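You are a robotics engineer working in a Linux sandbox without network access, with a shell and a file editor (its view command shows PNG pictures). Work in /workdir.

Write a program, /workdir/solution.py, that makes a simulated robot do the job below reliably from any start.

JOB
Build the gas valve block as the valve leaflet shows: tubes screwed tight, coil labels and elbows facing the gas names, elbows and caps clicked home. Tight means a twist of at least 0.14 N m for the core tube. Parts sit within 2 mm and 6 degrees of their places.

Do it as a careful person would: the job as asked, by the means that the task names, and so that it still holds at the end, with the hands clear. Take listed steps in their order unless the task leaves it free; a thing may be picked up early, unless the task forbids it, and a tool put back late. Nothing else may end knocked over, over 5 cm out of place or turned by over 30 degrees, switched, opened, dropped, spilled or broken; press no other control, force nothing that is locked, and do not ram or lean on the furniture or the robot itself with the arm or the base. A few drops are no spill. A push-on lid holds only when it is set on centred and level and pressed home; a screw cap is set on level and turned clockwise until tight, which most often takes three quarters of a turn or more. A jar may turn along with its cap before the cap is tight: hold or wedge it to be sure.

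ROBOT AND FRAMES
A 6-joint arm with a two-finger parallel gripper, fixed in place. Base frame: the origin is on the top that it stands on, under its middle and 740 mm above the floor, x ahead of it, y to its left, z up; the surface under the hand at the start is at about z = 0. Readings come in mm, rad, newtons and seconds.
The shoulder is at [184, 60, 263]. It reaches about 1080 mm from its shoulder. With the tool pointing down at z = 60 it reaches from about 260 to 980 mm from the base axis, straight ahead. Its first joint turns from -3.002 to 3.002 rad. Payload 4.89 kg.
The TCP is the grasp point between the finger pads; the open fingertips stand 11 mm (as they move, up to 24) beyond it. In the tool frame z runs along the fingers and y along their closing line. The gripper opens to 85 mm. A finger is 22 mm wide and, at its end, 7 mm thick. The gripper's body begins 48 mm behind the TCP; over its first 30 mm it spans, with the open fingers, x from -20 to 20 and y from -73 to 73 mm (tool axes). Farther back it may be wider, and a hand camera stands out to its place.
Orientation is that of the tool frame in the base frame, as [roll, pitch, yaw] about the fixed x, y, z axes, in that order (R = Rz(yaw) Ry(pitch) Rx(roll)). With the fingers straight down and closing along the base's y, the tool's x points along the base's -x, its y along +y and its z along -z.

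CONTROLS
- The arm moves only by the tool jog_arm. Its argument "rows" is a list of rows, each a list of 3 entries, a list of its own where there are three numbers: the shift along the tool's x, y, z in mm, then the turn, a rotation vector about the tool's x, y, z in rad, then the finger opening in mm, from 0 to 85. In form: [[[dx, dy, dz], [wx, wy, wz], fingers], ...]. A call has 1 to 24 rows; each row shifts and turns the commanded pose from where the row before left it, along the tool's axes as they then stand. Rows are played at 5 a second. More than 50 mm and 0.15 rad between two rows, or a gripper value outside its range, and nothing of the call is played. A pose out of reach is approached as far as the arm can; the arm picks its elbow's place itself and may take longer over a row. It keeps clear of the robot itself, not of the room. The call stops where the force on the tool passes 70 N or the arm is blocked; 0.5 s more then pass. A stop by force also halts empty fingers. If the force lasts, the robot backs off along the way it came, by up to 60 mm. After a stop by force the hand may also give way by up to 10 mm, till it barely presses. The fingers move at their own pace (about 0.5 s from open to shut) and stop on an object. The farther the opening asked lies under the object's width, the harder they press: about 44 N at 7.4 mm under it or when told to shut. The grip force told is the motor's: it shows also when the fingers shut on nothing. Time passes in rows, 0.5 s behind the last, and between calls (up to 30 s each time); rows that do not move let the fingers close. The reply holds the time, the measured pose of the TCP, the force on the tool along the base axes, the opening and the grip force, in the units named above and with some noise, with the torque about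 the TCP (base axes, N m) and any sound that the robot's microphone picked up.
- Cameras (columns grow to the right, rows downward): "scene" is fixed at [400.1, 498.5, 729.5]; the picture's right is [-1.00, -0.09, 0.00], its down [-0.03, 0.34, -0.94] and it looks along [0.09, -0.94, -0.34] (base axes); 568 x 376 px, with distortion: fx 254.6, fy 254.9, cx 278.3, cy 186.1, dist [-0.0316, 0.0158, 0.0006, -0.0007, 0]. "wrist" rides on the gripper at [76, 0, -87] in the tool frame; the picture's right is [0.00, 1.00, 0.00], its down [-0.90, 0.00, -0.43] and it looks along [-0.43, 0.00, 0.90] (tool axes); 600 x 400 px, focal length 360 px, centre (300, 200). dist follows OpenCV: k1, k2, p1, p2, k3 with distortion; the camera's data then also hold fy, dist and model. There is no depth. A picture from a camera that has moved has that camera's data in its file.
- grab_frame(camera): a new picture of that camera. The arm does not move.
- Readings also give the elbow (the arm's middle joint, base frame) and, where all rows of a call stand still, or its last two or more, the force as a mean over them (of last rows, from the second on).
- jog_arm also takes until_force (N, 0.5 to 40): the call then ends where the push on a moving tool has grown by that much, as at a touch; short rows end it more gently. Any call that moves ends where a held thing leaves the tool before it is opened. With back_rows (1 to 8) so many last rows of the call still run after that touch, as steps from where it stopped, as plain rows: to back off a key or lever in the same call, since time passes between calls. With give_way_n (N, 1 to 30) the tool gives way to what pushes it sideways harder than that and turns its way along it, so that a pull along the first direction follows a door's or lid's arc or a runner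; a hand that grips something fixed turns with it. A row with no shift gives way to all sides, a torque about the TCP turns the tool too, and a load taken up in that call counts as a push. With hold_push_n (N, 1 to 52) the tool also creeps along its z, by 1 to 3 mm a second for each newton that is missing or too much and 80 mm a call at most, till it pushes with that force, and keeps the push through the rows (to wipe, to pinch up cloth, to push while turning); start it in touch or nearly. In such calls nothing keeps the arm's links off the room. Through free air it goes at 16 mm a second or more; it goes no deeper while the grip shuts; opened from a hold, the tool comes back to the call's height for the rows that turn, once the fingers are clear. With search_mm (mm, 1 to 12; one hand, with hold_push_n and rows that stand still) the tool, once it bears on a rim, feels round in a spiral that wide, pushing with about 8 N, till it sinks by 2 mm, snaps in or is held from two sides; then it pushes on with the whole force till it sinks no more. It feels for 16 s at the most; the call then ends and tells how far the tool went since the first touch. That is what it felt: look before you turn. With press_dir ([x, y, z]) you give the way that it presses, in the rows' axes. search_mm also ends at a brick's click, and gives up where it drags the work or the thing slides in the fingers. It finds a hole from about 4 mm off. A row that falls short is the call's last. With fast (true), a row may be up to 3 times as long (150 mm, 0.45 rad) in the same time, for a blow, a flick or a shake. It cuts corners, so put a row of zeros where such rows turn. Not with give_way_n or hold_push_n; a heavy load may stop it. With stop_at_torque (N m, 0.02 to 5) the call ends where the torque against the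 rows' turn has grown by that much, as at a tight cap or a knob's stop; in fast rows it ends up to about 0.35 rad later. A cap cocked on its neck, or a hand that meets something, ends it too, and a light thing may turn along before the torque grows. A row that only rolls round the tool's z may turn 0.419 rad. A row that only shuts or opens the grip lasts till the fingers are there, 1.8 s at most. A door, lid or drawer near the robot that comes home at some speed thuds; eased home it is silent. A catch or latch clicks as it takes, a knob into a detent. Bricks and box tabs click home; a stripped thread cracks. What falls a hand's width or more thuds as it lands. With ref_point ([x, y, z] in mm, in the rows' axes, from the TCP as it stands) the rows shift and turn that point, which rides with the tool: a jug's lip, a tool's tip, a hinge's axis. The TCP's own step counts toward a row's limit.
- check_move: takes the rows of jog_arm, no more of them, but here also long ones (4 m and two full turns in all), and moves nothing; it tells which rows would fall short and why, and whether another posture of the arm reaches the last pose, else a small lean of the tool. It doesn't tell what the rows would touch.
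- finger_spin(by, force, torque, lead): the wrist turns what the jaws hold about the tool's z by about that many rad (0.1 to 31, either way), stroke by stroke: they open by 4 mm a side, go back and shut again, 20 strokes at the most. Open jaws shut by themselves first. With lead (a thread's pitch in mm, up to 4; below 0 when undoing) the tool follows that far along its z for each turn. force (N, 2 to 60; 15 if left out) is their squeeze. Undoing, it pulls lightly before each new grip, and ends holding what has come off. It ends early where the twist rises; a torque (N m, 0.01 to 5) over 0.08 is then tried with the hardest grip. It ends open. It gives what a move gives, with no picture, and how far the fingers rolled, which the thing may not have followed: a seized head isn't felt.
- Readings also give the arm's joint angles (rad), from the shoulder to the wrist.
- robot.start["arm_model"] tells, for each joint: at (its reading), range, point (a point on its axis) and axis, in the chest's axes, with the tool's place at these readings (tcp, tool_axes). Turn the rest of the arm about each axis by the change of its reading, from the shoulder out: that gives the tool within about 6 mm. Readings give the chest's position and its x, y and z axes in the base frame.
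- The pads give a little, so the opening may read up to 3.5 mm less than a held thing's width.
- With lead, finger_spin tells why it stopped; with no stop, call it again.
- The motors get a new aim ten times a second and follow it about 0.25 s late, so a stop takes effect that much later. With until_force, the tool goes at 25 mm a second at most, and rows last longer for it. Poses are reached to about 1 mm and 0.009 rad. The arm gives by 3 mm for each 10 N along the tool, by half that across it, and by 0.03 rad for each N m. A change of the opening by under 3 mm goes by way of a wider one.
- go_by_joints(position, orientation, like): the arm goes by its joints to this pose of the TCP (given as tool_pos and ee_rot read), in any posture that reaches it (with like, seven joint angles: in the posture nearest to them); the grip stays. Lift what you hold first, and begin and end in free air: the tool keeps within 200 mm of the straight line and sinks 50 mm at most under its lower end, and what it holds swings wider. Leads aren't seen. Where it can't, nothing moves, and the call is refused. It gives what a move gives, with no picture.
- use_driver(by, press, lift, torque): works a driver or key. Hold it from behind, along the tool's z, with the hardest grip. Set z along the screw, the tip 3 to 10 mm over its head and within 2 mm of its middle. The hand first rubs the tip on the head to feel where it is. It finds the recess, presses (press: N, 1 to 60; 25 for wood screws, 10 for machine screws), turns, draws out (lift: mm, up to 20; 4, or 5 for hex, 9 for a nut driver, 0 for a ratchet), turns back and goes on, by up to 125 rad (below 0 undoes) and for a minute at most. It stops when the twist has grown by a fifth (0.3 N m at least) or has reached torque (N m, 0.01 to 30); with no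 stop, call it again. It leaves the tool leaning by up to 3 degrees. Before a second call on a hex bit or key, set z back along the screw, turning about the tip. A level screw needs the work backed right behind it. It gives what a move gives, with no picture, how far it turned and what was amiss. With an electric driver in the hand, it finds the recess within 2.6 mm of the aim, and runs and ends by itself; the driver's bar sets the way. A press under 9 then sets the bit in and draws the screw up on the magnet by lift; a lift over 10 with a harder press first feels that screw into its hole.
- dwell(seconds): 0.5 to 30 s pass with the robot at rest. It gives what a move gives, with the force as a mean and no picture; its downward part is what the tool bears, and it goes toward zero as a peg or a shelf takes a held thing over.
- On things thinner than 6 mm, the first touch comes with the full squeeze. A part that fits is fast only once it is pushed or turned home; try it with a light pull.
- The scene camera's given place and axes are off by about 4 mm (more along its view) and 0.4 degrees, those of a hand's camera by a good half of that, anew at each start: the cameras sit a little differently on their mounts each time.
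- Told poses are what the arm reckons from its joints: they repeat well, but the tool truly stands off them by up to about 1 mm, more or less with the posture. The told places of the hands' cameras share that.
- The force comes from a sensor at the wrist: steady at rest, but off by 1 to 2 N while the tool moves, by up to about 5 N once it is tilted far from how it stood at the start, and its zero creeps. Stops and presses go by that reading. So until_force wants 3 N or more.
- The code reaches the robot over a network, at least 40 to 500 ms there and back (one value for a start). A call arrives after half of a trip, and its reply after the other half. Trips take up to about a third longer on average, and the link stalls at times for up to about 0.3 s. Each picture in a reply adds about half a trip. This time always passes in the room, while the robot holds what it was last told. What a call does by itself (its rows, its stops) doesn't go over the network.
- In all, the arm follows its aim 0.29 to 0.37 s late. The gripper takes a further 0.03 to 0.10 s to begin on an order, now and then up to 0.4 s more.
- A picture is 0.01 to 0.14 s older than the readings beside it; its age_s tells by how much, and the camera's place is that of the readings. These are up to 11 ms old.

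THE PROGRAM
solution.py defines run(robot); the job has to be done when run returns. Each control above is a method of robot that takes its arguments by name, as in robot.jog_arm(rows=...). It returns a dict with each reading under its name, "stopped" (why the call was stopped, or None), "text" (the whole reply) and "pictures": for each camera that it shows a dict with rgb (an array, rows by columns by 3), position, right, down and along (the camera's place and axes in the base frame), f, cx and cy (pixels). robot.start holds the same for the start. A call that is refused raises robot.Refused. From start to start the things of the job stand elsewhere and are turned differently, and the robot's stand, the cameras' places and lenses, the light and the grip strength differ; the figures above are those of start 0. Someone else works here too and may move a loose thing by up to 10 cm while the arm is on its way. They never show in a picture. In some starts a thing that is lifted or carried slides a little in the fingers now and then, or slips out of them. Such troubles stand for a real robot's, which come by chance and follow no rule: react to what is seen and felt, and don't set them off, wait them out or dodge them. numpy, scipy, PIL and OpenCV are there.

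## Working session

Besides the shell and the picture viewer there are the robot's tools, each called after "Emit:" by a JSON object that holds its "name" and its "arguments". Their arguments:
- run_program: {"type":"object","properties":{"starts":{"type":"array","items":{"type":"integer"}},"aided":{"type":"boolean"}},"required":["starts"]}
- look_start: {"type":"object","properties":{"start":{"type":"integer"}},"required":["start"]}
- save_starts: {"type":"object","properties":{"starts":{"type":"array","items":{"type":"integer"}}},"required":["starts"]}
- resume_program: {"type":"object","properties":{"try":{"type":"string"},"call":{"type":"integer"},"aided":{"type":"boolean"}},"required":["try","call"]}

Start 0 reads:
t: 0.0
tool_pos: [407.3, -413.7, 299.9]
ee_rot: [-3.142, 0.0, -3.141]
force: [0.0, 0.0, 0.0]
torque: [0.0, 0.0, 0.0]
width: 85.3
gripper_force: 0.0
joint angles: [-1.124, 0.136, 0.0, 1.805, 1.941, 1.571, -1.124]
elbow: [91.0, -49.1, 684.1]
chest position: [0.0, 0.1, 263.0]
chest axes: [[1.0, 0.0, 0.0], [0.0, 1.0, 0.0], [0.0, 0.0, 1.0]]
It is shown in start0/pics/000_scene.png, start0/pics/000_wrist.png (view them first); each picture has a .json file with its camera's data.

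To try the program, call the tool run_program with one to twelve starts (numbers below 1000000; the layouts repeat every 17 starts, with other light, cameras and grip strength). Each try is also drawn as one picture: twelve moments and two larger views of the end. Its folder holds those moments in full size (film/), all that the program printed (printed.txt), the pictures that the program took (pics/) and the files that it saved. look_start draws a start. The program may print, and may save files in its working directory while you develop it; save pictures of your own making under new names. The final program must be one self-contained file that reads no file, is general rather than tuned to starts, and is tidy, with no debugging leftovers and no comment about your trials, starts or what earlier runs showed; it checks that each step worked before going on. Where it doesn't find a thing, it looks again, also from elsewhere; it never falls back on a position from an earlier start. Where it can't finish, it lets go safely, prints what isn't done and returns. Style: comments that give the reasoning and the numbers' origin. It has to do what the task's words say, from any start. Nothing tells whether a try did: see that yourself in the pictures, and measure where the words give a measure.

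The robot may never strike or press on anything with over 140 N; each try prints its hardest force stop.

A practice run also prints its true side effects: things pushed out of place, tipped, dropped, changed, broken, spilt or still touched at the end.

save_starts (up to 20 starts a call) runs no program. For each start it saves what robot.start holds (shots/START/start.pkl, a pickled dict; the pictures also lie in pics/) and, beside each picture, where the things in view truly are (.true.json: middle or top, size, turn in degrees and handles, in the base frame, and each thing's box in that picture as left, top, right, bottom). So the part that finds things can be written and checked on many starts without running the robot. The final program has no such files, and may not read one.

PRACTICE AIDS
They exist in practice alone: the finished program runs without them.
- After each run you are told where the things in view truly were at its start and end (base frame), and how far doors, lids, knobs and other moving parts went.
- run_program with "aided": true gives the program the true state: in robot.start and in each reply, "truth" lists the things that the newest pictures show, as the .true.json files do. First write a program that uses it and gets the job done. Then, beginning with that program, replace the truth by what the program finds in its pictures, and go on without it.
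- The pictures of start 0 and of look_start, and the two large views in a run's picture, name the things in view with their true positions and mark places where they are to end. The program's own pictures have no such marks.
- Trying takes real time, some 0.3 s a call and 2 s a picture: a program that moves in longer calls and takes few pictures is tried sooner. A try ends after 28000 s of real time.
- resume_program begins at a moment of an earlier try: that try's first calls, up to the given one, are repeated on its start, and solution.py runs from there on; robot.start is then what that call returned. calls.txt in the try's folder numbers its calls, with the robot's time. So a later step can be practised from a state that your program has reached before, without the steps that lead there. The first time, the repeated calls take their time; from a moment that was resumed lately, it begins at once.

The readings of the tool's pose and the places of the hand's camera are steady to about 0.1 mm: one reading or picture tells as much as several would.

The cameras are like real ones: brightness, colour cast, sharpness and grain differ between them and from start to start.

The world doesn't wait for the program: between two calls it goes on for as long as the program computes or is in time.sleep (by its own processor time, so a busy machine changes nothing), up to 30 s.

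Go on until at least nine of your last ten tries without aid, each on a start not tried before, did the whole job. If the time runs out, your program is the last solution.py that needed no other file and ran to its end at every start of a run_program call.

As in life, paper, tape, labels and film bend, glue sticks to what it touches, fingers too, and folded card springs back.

```bash
cd /workdir; ls -laR . | head -50; cat start0/pics/*.json; nproc; python3 -c "import cv2, scipy, numpy; print(cv2.__version__, scipy.__version__, numpy.__version__)"
```

```text
.:
total 16
drwxr-xr-x  4 agent agent 4096 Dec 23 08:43 .
drwxr-xr-x 22 root  root  4096 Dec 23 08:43 ..
drwxr-xr-x  2 agent agent 4096 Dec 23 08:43 pics
drwxr-xr-x  3 agent agent 4096 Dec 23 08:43 start0

./pics:
total 8
drwxr-xr-x 2 agent agent 4096 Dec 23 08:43 .
drwxr-xr-x 4 agent agent 4096 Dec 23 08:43 ..

./start0:
total 12
drwxr-xr-x 3 agent agent 4096 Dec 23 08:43 .
drwxr-xr-x 4 agent agent 4096 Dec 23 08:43 ..
drwxr-xr-x 2 agent agent 4096 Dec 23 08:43 pics

./start0/pics:
total 628
drwxr-xr-x 2 agent agent   4096 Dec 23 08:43 .
drwxr-xr-x 3 agent agent   4096 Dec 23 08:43 ..
-rw-r--r-- 1 agent agent    275 Jan  1  1970 000_scene.json
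-rw-r--r-- 1 agent agent 280786 Jan  1  1970 000_scene.png
-rw-r--r-- 1 agent agent    195 Jan  1  1970 000_wrist.json
-rw-r--r-- 1 agent agent 341421 Jan  1  1970 000_wrist.png
{"position": [400.1, 498.5, 729.5], "right": [-0.9957, -0.0926, 0.0], "down": [-0.0314, 0.3376, -0.9408], "along": [0.0871, -0.9367, -0.3391], "f": 254.6, "cx": 278.3, "cy": 186.1, "fy": 254.9, "dist": [-0.0316, 0.0158, 0.0006, -0.0007, 0], "model": "radial", "age_s": 0.025}{"position": [331.7, -413.1, 387.4], "right": [0.0011, 1.0, -0.0013], "down": [0.9026, -0.0004, 0.4305], "along": [0.4305, -0.0016, -0.9026], "f": 360.4, "cx": 300.0, "cy": 200.0, "age_s": 0.025}2
4.12.0 1.16.1 2.3.5
```

View /workdir/start0/pics/000_scene.png

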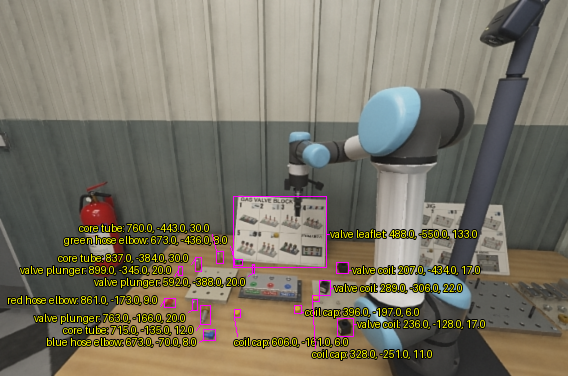

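View /workdir/start0/pics/000_wrist.png

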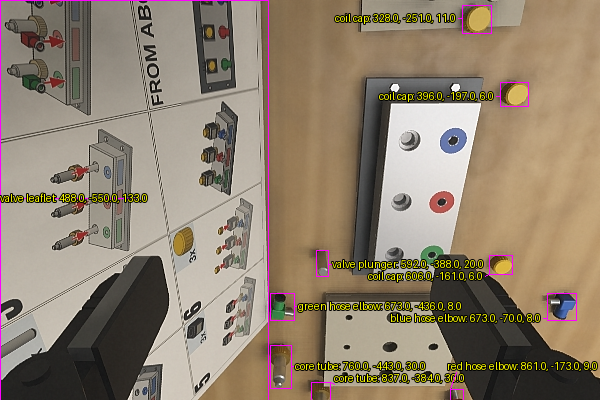

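Emit:
{"name": "save_starts", "arguments": {"starts": [0,1,2,3,4,5,6,7,8,9,10,11,12,13,14,15,16]}}

```text
shots/0: start.pkl, pics/000_scene.true.json, pics/000_wrist.true.json
shots/1: start.pkl, pics/000_scene.true.json, pics/000_wrist.true.json
shots/2: start.pkl, pics/000_scene.true.json, pics/000_wrist.true.json
shots/3: start.pkl, pics/000_scene.true.json, pics/000_wrist.true.json
shots/4: start.pkl, pics/000_scene.true.json, pics/000_wrist.true.json
shots/5: start.pkl, pics/000_scene.true.json, pics/000_wrist.true.json
shots/6: start.pkl, pics/000_scene.true.json, pics/000_wrist.true.json
shots/7: start.pkl, pics/000_scene.true.json, pics/000_wrist.true.json
shots/8: start.pkl, pics/000_scene.true.json, pics/000_wrist.true.json
shots/9: start.pkl, pics/000_scene.true.json, pics/000_wrist.true.json
shots/10: start.pkl, pics/000_scene.true.json, pics/000_wrist.true.json
shots/11: start.pkl, pics/000_scene.true.json, pics/000_wrist.true.json
shots/12: start.pkl, pics/000_scene.true.json, pics/000_wrist.true.json
shots/13: start.pkl, pics/000_scene.true.json, pics/000_wrist.true.json
shots/14: start.pkl, pics/000_scene.true.json, pics/000_wrist.true.json
shots/15: start.pkl, pics/000_scene.true.json, pics/000_wrist.true.json
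shots/16: start.pkl, pics/000_scene.true.json, pics/000_wrist.true.json
```

```bash
cd /workdir; ls -la shots/0 shots/0/pics; cat shots/0/pics/000_scene.true.json; echo; cat shots/0/pics/000_wrist.true.json; python3 -c "
import pickle
d=pickle.load(open('shots/0/start.pkl','rb'))
for k,v in d.items():
    if k=='pictures':
        for c,p in v.items(): print(c,{a:(b if a!='rgb' else b.shape) for a,b in p.items()})
    else: print(k,':',v)
"
```

```text
shots/0:
total 1344
drwxr-xr-x  3 agent agent    4096 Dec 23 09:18 .
drwxr-xr-x 19 agent agent    4096 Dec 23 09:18 ..
drwxr-xr-x  2 agent agent    4096 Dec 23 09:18 pics
-rw-r--r--  1 agent agent 1363460 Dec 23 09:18 start.pkl

shots/0/pics:
total 620
drwxr-xr-x 2 agent agent   4096 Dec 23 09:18 .
drwxr-xr-x 3 agent agent   4096 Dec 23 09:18 ..
-rw-r--r-- 1 agent agent    275 Jan  1  1970 000_scene.json
-rw-r--r-- 1 agent agent 266894 Jan  1  1970 000_scene.png
-rw-r--r-- 1 agent agent   2706 Jan  1  1970 000_scene.true.json
-rw-r--r-- 1 agent agent    195 Jan  1  1970 000_wrist.json
-rw-r--r-- 1 agent agent 336158 Jan  1  1970 000_wrist.png
-rw-r--r-- 1 agent agent   2524 Jan  1  1970 000_wrist.true.json
{"time_s": 0.0, "things": [{"name": "valve plunger", "centre": [592.0, -388.0, 20.0], "size": [12.0, 12.0, 40.0], "yaw": -146.0, "tilt": 0, "foot_top_z": [0.0, 40.0], "box": [252, 264, 254, 273]}, {"name": "valve coil", "centre": [207.0, -434.0, 17.0], "size": [32.0, 47.0, 34.0], "yaw": -89.0, "tilt": 0, "foot_top_z": [0.0, 34.0], "box": [336, 262, 348, 273]}, {"name": "valve plunger", "centre": [899.0, -345.0, 20.0], "size": [12.0, 12.0, 40.0], "yaw": -48.0, "tilt": 0, "foot_top_z": [0.0, 40.0], "box": [178, 266, 182, 275]}, {"name": "valve coil", "centre": [289.0, -306.0, 22.0], "size": [32.0, 47.0, 34.0], "yaw": 153.0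, "tilt": 0, "foot_top_z": [5.0, 39.0], "box": [319, 280, 330, 295]}, {"name": "valve plunger", "centre": [763.0, -166.0, 20.0], "size": [12.0, 12.0, 40.0], "yaw": -92.0, "tilt": 0, "foot_top_z": [0.0, 40.0], "box": [192, 299, 197, 310]}, {"name": "valve coil", "centre": [236.0, -128.0, 17.0], "size": [32.0, 47.0, 34.0], "yaw": 112.0, "tilt": 0, "foot_top_z": [0.0, 34.0], "box": [337, 318, 353, 336]}, {"name": "core tube", "centre": [837.0, -384.0, 30.0], "size": [28.0, 28.0, 60.0], "yaw": -62.0, "tilt": 0, "foot_top_z": [0.0, 60.0], "box": [195, 257, 201, 271]}, {"name": "coil cap", "centre": [606.0, -161.0, 6.0], "size": [22.0, 22.0, 12.0], "yaw": 40.0, "tilt": 0, "foot_top_z": [0.0, 13.0], "box": [234, 309, 240, 317]}, {"name": "green hose elbow", "centre": [673.0, -436.0, 8.0], "size": [16.0, 32.0, 31.0], "yaw": -26.0, "tilt": 90, "foot_top_z": [0.0, 16.0], "box": [234, 259, 242, 265]}, {"name": "core tube", "centre": [715.0, -135.0, 12.0], "size": [28.0, 28.0, 60.0], "yaw": -167.0, "tilt": 99, "foot_top_z": [-13.0, 36.0], "box": [200, 305, 210, 324]}, {"name": "coil cap", "centre": [396.0, -197.0, 6.0], "size": [22.0, 22.0, 12.0], "yaw": 71.0, "tilt": 0, "foot_top_z": [0.0, 13.0], "box": [294, 305, 301, 313]}, {"name": "red hose elbow", "centre": [861.0, -173.0, 9.0], "size": [16.0, 32.0, 31.0], "yaw": 96.0, "tilt": 37, "foot_top_z": [-13.0, 31.0], "box": [164, 298, 175, 307]}, {"name": "core tube", "centre": [760.0, -443.0, 30.0], "size": [28.0, 28.0, 60.0], "yaw": 77.0, "tilt": 0, "foot_top_z": [0.0, 60.0], "box": [216, 251, 223, 263]}, {"name": "coil cap", "centre": [328.0, -251.0, 11.0], "size": [22.0, 22.0, 12.0], "yaw": -81.0, "tilt": 0, "foot_top_z": [5.0, 18.0], "box": [312, 295, 319, 301]}, {"name": "blue hose elbow", "centre": [673.0, -70.0, 8.0], "size":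 [16.0, 32.0, 31.0], "yaw": 157.0, "tilt": 90, "foot_top_z": [0.0, 16.0], "box": [203, 329, 215, 340]}, {"name": "valve leaflet", "centre": [488.0, -550.0, 133.0], "size": [420.0, 193.0, 265.0], "yaw": 179.0, "tilt": 0, "foot_top_z": [0.0, 265.0], "box": [233, 196, 326, 267]}]}
{"time_s": 0.0, "things": [{"name": "valve plunger", "centre": [592.0, -388.0, 20.0], "size": [12.0, 12.0, 40.0], "yaw": -146.0, "tilt": 0, "foot_top_z": [0.0, 40.0], "box": [316, 250, 328, 276]}, {"name": "valve coil", "centre": [207.0, -434.0, 17.0], "size": [32.0, 47.0, 34.0], "yaw": -89.0, "tilt": 0, "foot_top_z": [0.0, 34.0]}, {"name": "valve plunger", "centre": [899.0, -345.0, 20.0], "size": [12.0, 12.0, 40.0], "yaw": -48.0, "tilt": 0, "foot_top_z": [0.0, 40.0]}, {"name": "valve coil", "centre": [289.0, -306.0, 22.0], "size": [32.0, 47.0, 34.0], "yaw": 153.0, "tilt": 0, "foot_top_z": [5.0, 39.0]}, {"name": "valve plunger", "centre": [763.0, -166.0, 20.0], "size": [12.0, 12.0, 40.0], "yaw": -92.0, "tilt": 0, "foot_top_z": [0.0, 40.0]}, {"name": "valve coil", "centre": [236.0, -128.0, 17.0], "size": [32.0, 47.0, 34.0], "yaw": 112.0, "tilt": 0, "foot_top_z": [0.0, 34.0]}, {"name": "core tube", "centre": [837.0, -384.0, 30.0], "size": [28.0, 28.0, 60.0], "yaw": -62.0, "tilt": 0, "foot_top_z": [0.0, 60.0], "box": [311, 382, 330, 400]}, {"name": "coil cap", "centre": [606.0, -161.0, 6.0], "size": [22.0, 22.0, 12.0], "yaw": 40.0, "tilt": 0, "foot_top_z": [0.0, 13.0], "box": [489, 255, 512, 274]}, {"name": "green hose elbow", "centre": [673.0, -436.0, 8.0], "size": [16.0, 32.0, 31.0], "yaw": -26.0, "tilt": 90, "foot_top_z": [0.0, 16.0], "box": [270, 293, 294, 320]}, {"name": "core tube", "centre": [715.0, -135.0, 12.0], "size": [28.0, 28.0, 60.0], "yaw": -167.0, "tilt": 99, "foot_top_z": [-13.0, 36.0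]}, {"name": "coil cap", "centre": [396.0, -197.0, 6.0], "size": [22.0, 22.0, 12.0], "yaw": 71.0, "tilt": 0, "foot_top_z": [0.0, 13.0], "box": [500, 82, 528, 106]}, {"name": "red hose elbow", "centre": [861.0, -173.0, 9.0], "size": [16.0, 32.0, 31.0], "yaw": 96.0, "tilt": 37, "foot_top_z": [-13.0, 31.0], "box": [450, 389, 463, 400]}, {"name": "core tube", "centre": [760.0, -443.0, 30.0], "size": [28.0, 28.0, 60.0], "yaw": 77.0, "tilt": 0, "foot_top_z": [0.0, 60.0], "box": [270, 345, 291, 388]}, {"name": "coil cap", "centre": [328.0, -251.0, 11.0], "size": [22.0, 22.0, 12.0], "yaw": -81.0, "tilt": 0, "foot_top_z": [5.0, 18.0], "box": [462, 5, 491, 33]}, {"name": "blue hose elbow", "centre": [673.0, -70.0, 8.0], "size": [16.0, 32.0, 31.0], "yaw": 157.0, "tilt": 90, "foot_top_z": [0.0, 16.0], "box": [547, 293, 576, 320]}, {"name": "valve leaflet", "centre": [488.0, -550.0, 133.0], "size": [420.0, 193.0, 265.0], "yaw": 179.0, "tilt": 0, "foot_top_z": [0.0, 265.0], "box": [0, 0, 268, 400]}]}stopped : None
text : t: 0.0
tool_pos: [407.3, -413.7, 299.9]
ee_rot: [-3.142, 0.0, -3.141]
force: [0.0, 0.0, 0.0]
torque: [0.0, 0.0, 0.0]
width: 85.3
gripper_force: 0.0
joint angles: [-1.124, 0.136, 0.0, 1.805, 1.941, 1.571, -1.124]
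elbow: [91.0, -49.1, 684.1]
chest position: [0.0, 0.1, 263.0]
chest axes: [[1.0, 0.0, 0.0], [0.0, 1.0, 0.0], [0.0, 0.0, 1.0]]
t : 0.0
tool_pos : [407.3, -413.7, 299.9]
ee_rot : [-3.142, 0.0, -3.141]
force : [0.0, 0.0, 0.0]
torque : [0.0, 0.0, 0.0]
width : 85.3
gripper_force : 0.0
joint angles : [-1.124, 0.136, 0.0, 1.805, 1.941, 1.571, -1.124]
elbow : [91.0, -49.1, 684.1]
chest position : [0.0, 0.1, 263.0]
chest axes : [[1.0, 0.0, 0.0], [0.0, 1.0, 0.0], [0.0, 0.0, 1.0]]
scene {'position': array([400.1, 498.5, 729.5]), 'right': array([-0.9957, -0.0926,  0.    ]), 'down': array([-0.0314,  0.3376, -0.9408]), 'along': array([ 0.0871, -0.9367, -0.3391]), 'f': 254.6, 'cx': 278.3, 'cy': 186.1, 'fy': 254.9, 'dist': array([-0.0316,  0.0158,  0.0006, -0.0007,  0.    ]), 'model': 'radial', 'age_s': 0.025, 'rgb': (376, 568, 3)}
wrist {'position': array([ 331.7, -413.1,  387.4]), 'right': array([ 0.0011,  1.    , -0.0013]), 'down': array([ 9.026e-01, -4.000e-04,  4.305e-01]), 'along': array([ 0.4305, -0.0016, -0.9026]), 'f': 360.4, 'cx': 300.0, 'cy': 200.0, 'age_s': 0.025, 'rgb': (400, 600, 3)}
arm_model : {'at': [-1.12364, 0.13648, 0.0, 1.80484, 1.9415, 1.57027, -1.12329], 'range': [[-2.96706, 2.96706], [-1.65806, 1.95477], [0.0, 0.0], [0.03491, 2.86234], [-1.15192, 4.76475], [-2.96706, 2.96706], [-3.05433, 3.05433]], 'point': [[60.0, 0.0, 0.0], [184.4, 59.7, 0.0], [184.4, 59.7, 0.0], [91.3, -49.1, 421.1], [249.3, -378.6, 279.1], [363.8, -323.7, 279.1], [407.1, -413.8, 179.1]], 'axis': [[0.0, 0.0, 1.0], [0.9017, 0.4324, 0.0], [0.0, 0.0, 0.0], [0.9017, 0.4324, 0.0], [-0.9017, -0.4324, 0.0], [-0.4324, 0.9017, -0.0001], [0.0005, 0.0001, -1.0]], 'slides': [False, False, False, False, False, False, False], 'tcp': [407.2, -413.8, 37.1], 'tool_axes': [[-1.0, 0.0003, -0.0005], [0.0003, 1.0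, 0.0001], [0.0005, 0.0001, -1.0]]}
```

```bash
cd /workdir; mkdir -p v; python3 -c "
import cv2,numpy as np,pickle
for name,cam in (('s','scene'),('w','wrist')):
    ims=[]
    for i in range(17):
        d=pickle.load(open(f'shots/{i}/start.pkl','rb'))
        im=d['pictures'][cam]['rgb'][:,:,::-1].copy()
        im=cv2.resize(im,(600,400))
        cv2.putText(im,str(i),(5,25),0,0.8,(0,0,255),2)
        ims.append(im)
    ims.append(ims[0]*0)
    for k in range(2):
        g=np.vstack([np.hstack(ims[k*9+r*3:k*9+r*3+3]) for r in range(3)])
        cv2.imwrite(f'v/{name}{k}.png',g)
for i in range(17):
    d=pickle.load(open(f'shots/{i}/start.pkl','rb'))
    print(i,d['tool_pos'],d['ee_rot'],d['joint angles'],d['pictures']['scene']['position'],d['pictures']['scene']['rgb'].shape,d['pictures']['scene']['f'],d['pictures']['wrist']['f'],d['pictures']['wrist']['rgb'].shape, d['chest position'])
"
```

```text
0 [407.3, -413.7, 299.9] [-3.142, 0.0, -3.141] [-1.124, 0.136, 0.0, 1.805, 1.941, 1.571, -1.124] [400.1 498.5 729.5] (376, 568, 3) 254.6 360.4 (400, 600, 3) [0.0, 0.1, 263.0]
1 [156.4, 619.8, 341.1] [3.142, 0.002, 3.138] [1.201, 0.311, 0.0, 1.478, 1.789, 1.571, 1.204] [399.7 500.2 728.9] (376, 568, 3) 268.9 360.4 (400, 600, 3) [-0.0, 0.1, 263.0]
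2 [370.2, -337.0, 330.4] [-3.14, 0.0, -3.14] [-1.124, -0.087, 0.0, 1.955, 1.868, 1.573, -1.124] [400.  498.9 569.7] (376, 568, 3) 280.2 360.4 (400, 600, 3) [0.0, -0.1, 263.0]
3 [421.4, 215.8, 271.5] [-3.141, 0.0, -3.14] [0.215, -0.126, 0.0, 2.149, 2.021, 1.571, 0.213] [  50.6 -499.5  729.1] (376, 568, 3) 271.0 360.4 (400, 600, 3) [-0.1, 0.2, 263.0]
4 [-126.1, 425.2, 325.3] [3.142, -0.002, -3.138] [1.689, -0.068, 0.0, 1.95, 1.88, 1.569, 1.688] [ 49.9 649.7 728.8] (376, 568, 3) 218.9 360.4 (400, 600, 3) [-0.0, 0.0, 263.2]
5 [430.9, -138.4, 335.5] [-3.142, 0.002, 3.142] [-0.703, -0.257, 0.0, 2.077, 1.82, 1.571, -0.702] [220.8 499.3 728.7] (376, 568, 3) 266.8 360.4 (400, 600, 3) [-0.0, -0.0, 262.9]
6 [610.7, -39.7, 285.9] [3.141, 0.0, -3.141] [-0.318, 0.176, 0.0, 1.796, 1.972, 1.571, -0.318] [ 399.8 -649.5  568.9] (376, 568, 3) 196.4 360.4 (400, 600, 3) [0.1, -0.0, 262.9]
7 [475.7, -258.0, 282.5] [-3.141, 0.0, -3.142] [-0.833, 0.033, 0.0, 1.967, 2.002, 1.571, -0.833] [399.8 499.3 729. ] (376, 568, 3) 259.5 360.4 (400, 600, 3) [0.1, -0.1, 263.0]
8 [191.2, -460.4, 308.1] [3.142, 0.0, 3.141] [-1.578, -0.017, 0.0, 1.948, 1.929, 1.571, -1.578] [ 400.  -499.9  728.8] (376, 568, 3) 224.9 360.4 (400, 600, 3) [0.1, 0.1, 262.9]
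9 [644.2, -38.6, 337.1] [-3.142, 0.001, 3.142] [-0.297, 0.215, 0.0, 1.613, 1.829, 1.569, -0.297] [ 400.5 -499.5  569. ] (376, 568, 3) 196.4 360.4 (400, 600, 3) [0.1, 0.1, 263.1]
10 [-121.6, 486.7, 352.3] [-3.141, 0.0, -3.142] [1.667, 0.049, 0.0, 1.761, 1.812, 1.571, 1.667] [219.7 650.  728.9] (376, 568, 3) 196.4 360.4 (400, 600, 3) [0.1, -0.0, 262.9]
11 [102.4, 451.1, 328.5] [3.142, 0.0, 3.142] [1.178, -0.099, 0.0, 1.969, 1.869, 1.571, 1.176] [220.  649.9 728.8] (376, 568, 3) 276.5 360.4 (400, 600, 3) [0.1, -0.0, 263.1]
12 [408.7, 238.0, 293.8] [3.142, 0.0, -3.141] [0.276, -0.148, 0.0, 2.105, 1.957, 1.571, 0.274] [220.  649.7 728.9] (376, 568, 3) 217.2 360.4 (400, 600, 3) [-0.0, -0.0, 263.0]
13 [356.7, -346.0, 287.4] [-3.139, 0.0, -3.14] [-1.161, -0.056, 0.0, 2.04, 1.988, 1.571, -1.161] [400.2 499.2 729. ] (376, 568, 3) 239.9 360.4 (400, 600, 3) [0.1, 0.3, 262.9]
14 [345.3, 338.5, 258.0] [-3.142, -0.001, 3.14] [0.564, -0.052, 0.0, 2.121, 2.066, 1.571, 0.565] [ 50.6 650.  728.9] (376, 568, 3) 243.1 360.4 (400, 600, 3) [0.0, -0.0, 262.9]
15 [224.7, 403.4, 312.2] [3.142, 0.0, -3.142] [0.871, -0.131, 0.0, 2.04, 1.909, 1.571, 0.871] [399.5 650.  729. ] (376, 568, 3) 278.3 360.4 (400, 600, 3) [-0.1, -0.1, 263.2]
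16 [439.8, -317.5, 339.5] [3.142, 0.0, 3.141] [-0.97, -0.002, 0.0, 1.848, 1.847, 1.571, -0.97] [ 400.  -649.7  728.8] (376, 568, 3) 237.3 360.4 (400, 600, 3) [0.2, -0.1, 263.1]
```

View /workdir/v/s0.png

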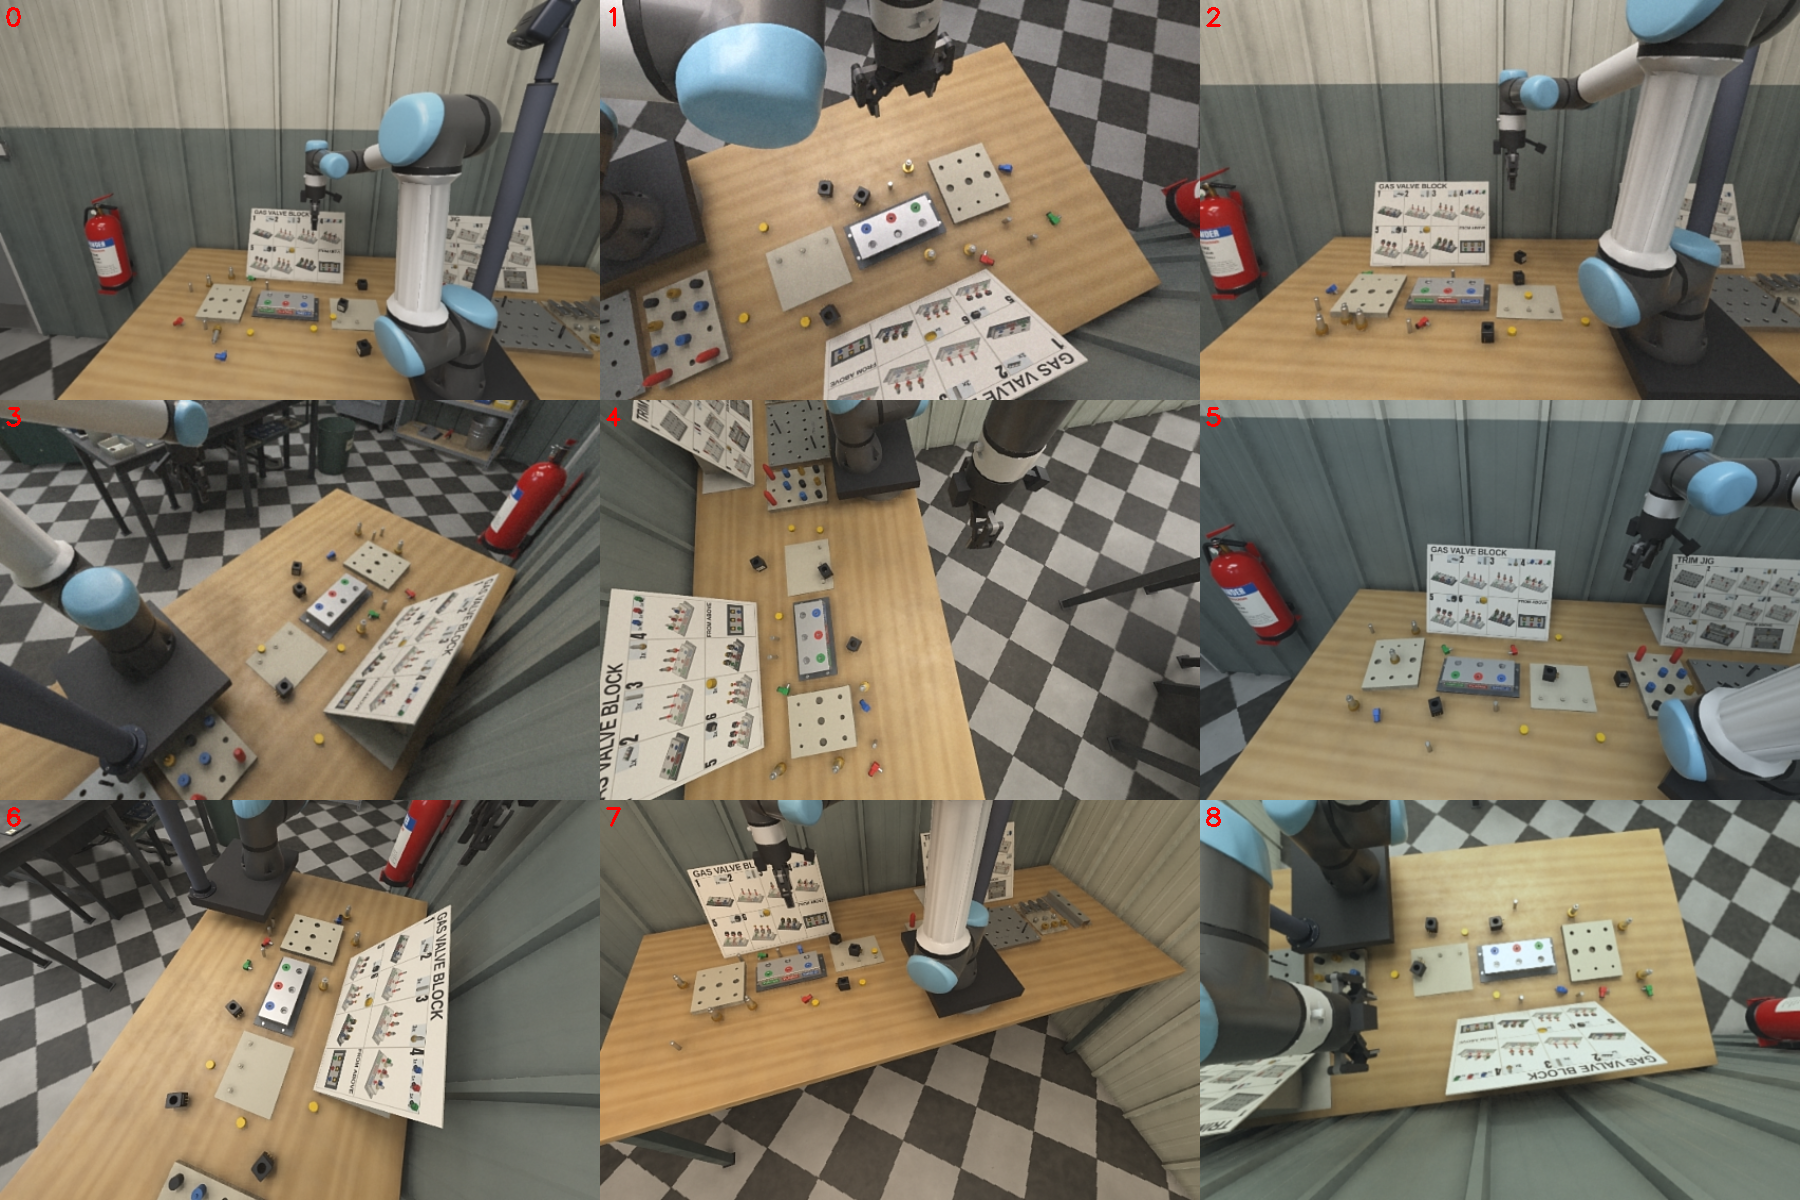

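View /workdir/v/w0.png

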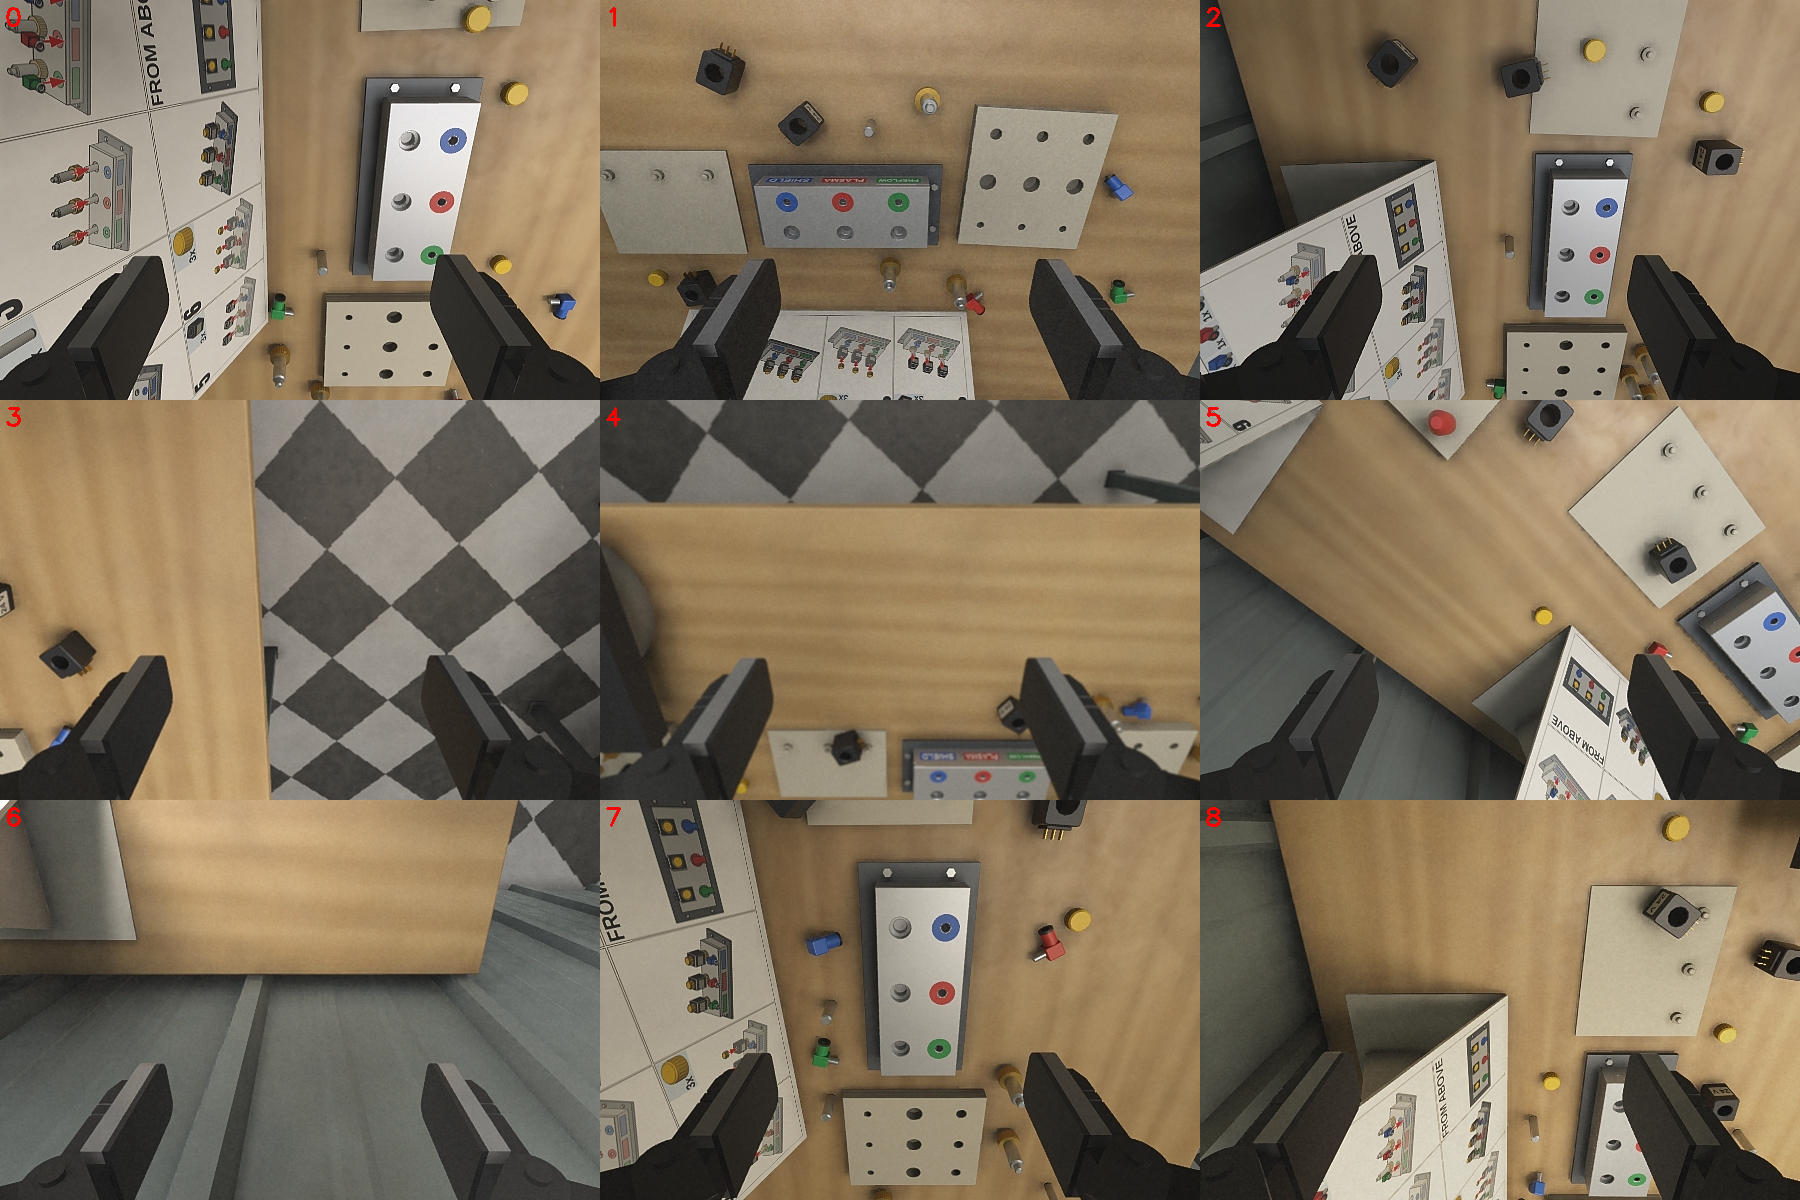

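View /workdir/v/s1.png

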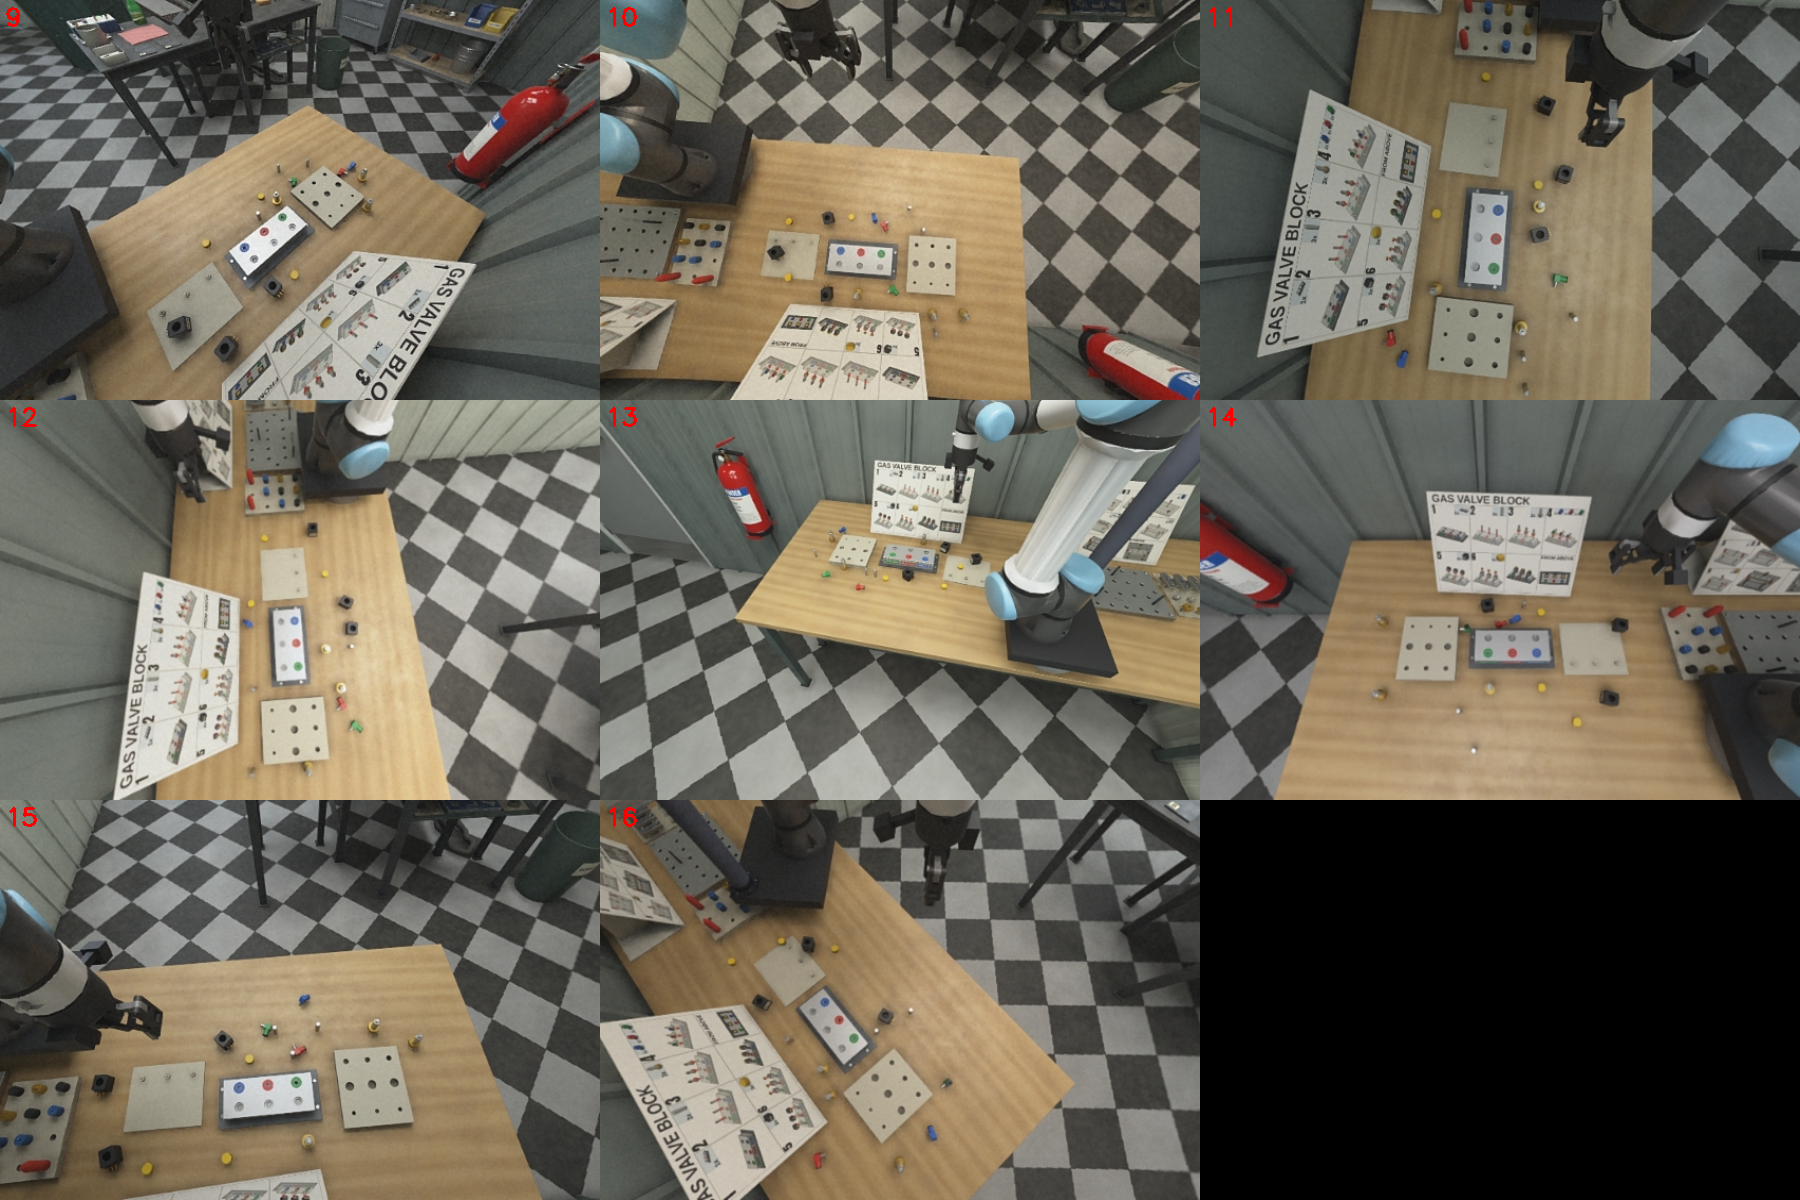

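```bash
cd /workdir; python3 -c "
import json,numpy as np
for i in range(17):
    seen={}
    for c in ('scene','wrist'):
        for t in json.load(open(f'shots/{i}/pics/000_{c}.true.json'))['things']:
            seen[(t['name'],tuple(t['centre']))]=t
    ex=[k for t in seen.values() for k in t if k not in ('name','centre','size','yaw','tilt','foot_top_z','box')]
    print('--',i,len(seen),set(ex))
    s=''
    for k in sorted(seen):
        t=seen[k]
        c=[int(x) for x in t['centre']]
        if 'leaflet' in t['name']: s+=f\"LEAF{c} y{int(t['yaw'])}; \"
        elif 'valve' in t['name'] or 'coil' in t['name'] or 'tube' in t['name'] or 'elbow' in t['name']: s+=f\"{t['name'].split()[-1][:4]} z{c[2]} t{t['tilt']} r{int(np.hypot(*c[:2]))}; \"
        else: s+=t['name']+'; '
    print(s)
"
```

```text
-- 0 16 set()
elbo z8 t90 r676; cap z11 t0 r413; cap z6 t0 r442; cap z6 t0 r627; tube z12 t99 r727; tube z30 t0 r879; tube z30 t0 r920; elbo z8 t90 r801; elbo z9 t37 r878; coil z17 t0 r480; coil z17 t0 r268; coil z22 t0 r420; LEAF[488, -550, 133] y179; plun z20 t0 r707; plun z20 t0 r780; plun z20 t0 r962; 
-- 1 16 set()
elbo z9 t37 r929; cap z6 t0 r285; cap z6 t0 r367; cap z6 t0 r487; tube z30 t0 r665; tube z30 t0 r715; tube z30 t0 r811; gas manifold; elbo z8 t90 r1035; elbo z8 t90 r859; coil z17 t0 r443; coil z17 t0 r532; coil z17 t0 r524; plun z20 t0 r611; plun z20 t0 r904; plun z20 t0 r967; 
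-- 2 16 set()
elbo z9 t37 r945; cap z6 t0 r223; cap z11 t0 r398; cap z6 t0 r384; rack z8 t0 r392; tube z30 t0 r768; tube z30 t0 r818; tube z30 t0 r857; elbo z8 t90 r913; elbo z8 t90 r612; coil z17 t0 r563; coil z21 t10 r461; coil z17 t0 r438; plun z20 t0 r642; plun z20 t0 r639; plun z20 t0 r931; 
-- 3 15 set()
elbo z9 t37 r720; cap z6 t0 r485; cap z11 t0 r330; cap z6 t0 r550; tube z30 t0 r626; tube z30 t0 r892; tube z30 t0 r938; elbo z8 t90 r683; elbo z8 t90 r835; coil z22 t0 r381; coil z17 t0 r523; coil z17 t0 r583; plun z20 t0 r729; plun z20 t0 r914; plun z20 t0 r958; 
-- 4 15 set()
elbo z9 t37 r786; cap z6 t0 r303; cap z6 t0 r373; cap z6 t0 r609; tube z30 t0 r733; tube z30 t0 r934; tube z30 t0 r977; elbo z8 t90 r785; elbo z8 t90 r949; coil z17 t0 r620; coil z22 t0 r420; coil z17 t0 r527; plun z20 t0 r879; plun z20 t0 r671; plun z20 t0 r719; 
-- 5 16 set()
elbo z9 t37 r870; cap z6 t0 r305; cap z6 t0 r487; cap z6 t0 r583; tube z30 t0 r946; tube z43 t0 r923; tube z30 t0 r956; elbo z8 t90 r816; red guide post; elbo z8 t90 r644; coil z17 t0 r362; coil z22 t0 r495; coil z17 t0 r724; plun z20 t0 r577; plun z20 t0 r701; plun z20 t0 r1091; 
-- 6 16 set()
elbo z16 t90 r371; cap z6 t0 r680; cap z6 t0 r810; cap z6 t0 r804; tube z30 t0 r517; tube z30 t0 r393; tube z30 t0 r468; elbo z8 t90 r373; plunger rack; elbo z8 t90 r295; coil z17 t0 r769; coil z17 t0 r529; coil z17 t0 r891; plun z20 t0 r222; plun z20 t0 r256; plun z20 t0 r336; 
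-- 7 16 set()
elbo z9 t37 r610; cap z11 t0 r347; cap z6 t0 r340; cap z6 t0 r491; tube z30 t0 r691; tube z30 t0 r793; tube z30 t0 r951; gas manifold; elbo z8 t90 r732; elbo z8 t90 r523; coil z22 t0 r404; coil z22 t11 r504; coil z17 t0 r405; plun z20 t0 r672; plun z20 t0 r797; plun z20 t0 r888; 
-- 8 16 set()
elbo z9 t37 r737; cap z6 t0 r314; cap z6 t0 r394; cap z6 t0 r576; rack z8 t0 r392; tube z30 t0 r714; tube z30 t0 r878; tube z30 t0 r956; elbo z8 t90 r986; elbo z8 t90 r864; coil z22 t0 r346; coil z17 t0 r294; coil z17 t0 r484; plun z20 t0 r642; plun z20 t0 r530; plun z20 t0 r793; 
-- 9 16 set()
elbo z9 t37 r933; cap z6 t0 r399; cap z6 t0 r631; cap z6 t0 r595; tube z30 t0 r632; tube z30 t0 r887; tube z30 t0 r931; elbo z8 t90 r710; plunger rack; elbo z8 t90 r884; coil z22 t0 r374; coil z17 t0 r498; coil z17 t0 r581; plun z20 t0 r562; plun z20 t0 r697; plun z20 t0 r797; 
-- 10 14 set()
elbo z9 t37 r602; cap z6 t0 r521; cap z6 t0 r338; cap z11 t0 r482; tube z30 t0 r676; tube z30 t0 r993; tube z30 t0 r908; elbo z8 t90 r764; elbo z8 t90 r647; coil z17 t0 r449; coil z22 t0 r397; coil z17 t0 r601; plun z20 t0 r707; plun z20 t0 r943; 
-- 11 16 set()
elbo z9 t37 r1025; cap z6 t0 r525; cap z6 t0 r362; cap z6 t0 r704; rack z8 t0 r500; tube z30 t0 r576; tube z30 t0 r857; tube z30 t0 r850; elbo z8 t90 r740; elbo z8 t90 r1003; coil z17 t0 r480; coil z17 t0 r639; coil z17 t0 r328; plun z20 t0 r813; plun z20 t0 r984; plun z20 t0 r915; 
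-- 12 16 set()
elbo z9 t37 r638; cap z6 t0 r393; cap z6 t0 r378; cap z6 t0 r580; tube z30 t0 r742; tube z30 t0 r635; tube z30 t0 r954; elbo z8 t90 r851; red guide post; elbo z8 t90 r788; coil z17 t0 r564; coil z17 t0 r488; coil z17 t0 r247; plun z20 t0 r624; plun z20 t0 r799; plun z20 t0 r997; 
-- 13 16 set()
elbo z9 t37 r936; cap z11 t0 r404; cap z6 t0 r384; cap z6 t0 r596; tube z30 t0 r611; tube z30 t0 r774; tube z30 t0 r931; gas manifold; elbo z8 t90 r828; elbo z8 t90 r667; coil z22 t0 r401; coil z17 t0 r528; coil z17 t0 r520; plun z20 t0 r640; plun z20 t0 r676; plun z20 t0 r928; 
-- 14 16 set()
elbo z9 t37 r667; cap z6 t0 r440; cap z6 t0 r537; cap z6 t0 r614; rack z8 t0 r436; tube z30 t0 r956; tube z30 t0 r673; tube z30 t0 r1031; elbo z16 t90 r793; elbo z8 t63 r707; coil z17 t0 r356; coil z22 t0 r415; coil z17 t0 r766; plun z20 t0 r697; plun z20 t0 r742; plun z20 t0 r670; 
-- 15 16 set()
elbo z9 t37 r709; cap z6 t0 r586; cap z6 t0 r644; cap z6 t0 r526; rack z8 t0 r436; tube z30 t0 r892; tube z30 t0 r996; tube z30 t0 r784; elbo z8 t90 r606; elbo z8 t90 r702; coil z17 t0 r516; coil z17 t0 r302; coil z17 t0 r460; plun z20 t0 r636; plun z20 t0 r745; plun z20 t0 r691; 
-- 16 15 set()
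elbo z9 t37 r961; cap z6 t0 r401; cap z11 t0 r303; cap z6 t0 r365; tube z30 t0 r704; tube z30 t0 r777; tube z30 t0 r986; elbo z16 t90 r875; elbo z8 t90 r924; coil z17 t0 r501; coil z20 t7 r334; coil z17 t0 r637; plun z20 t0 r610; plun z20 t0 r657; plun z20 t0 r659; 
```

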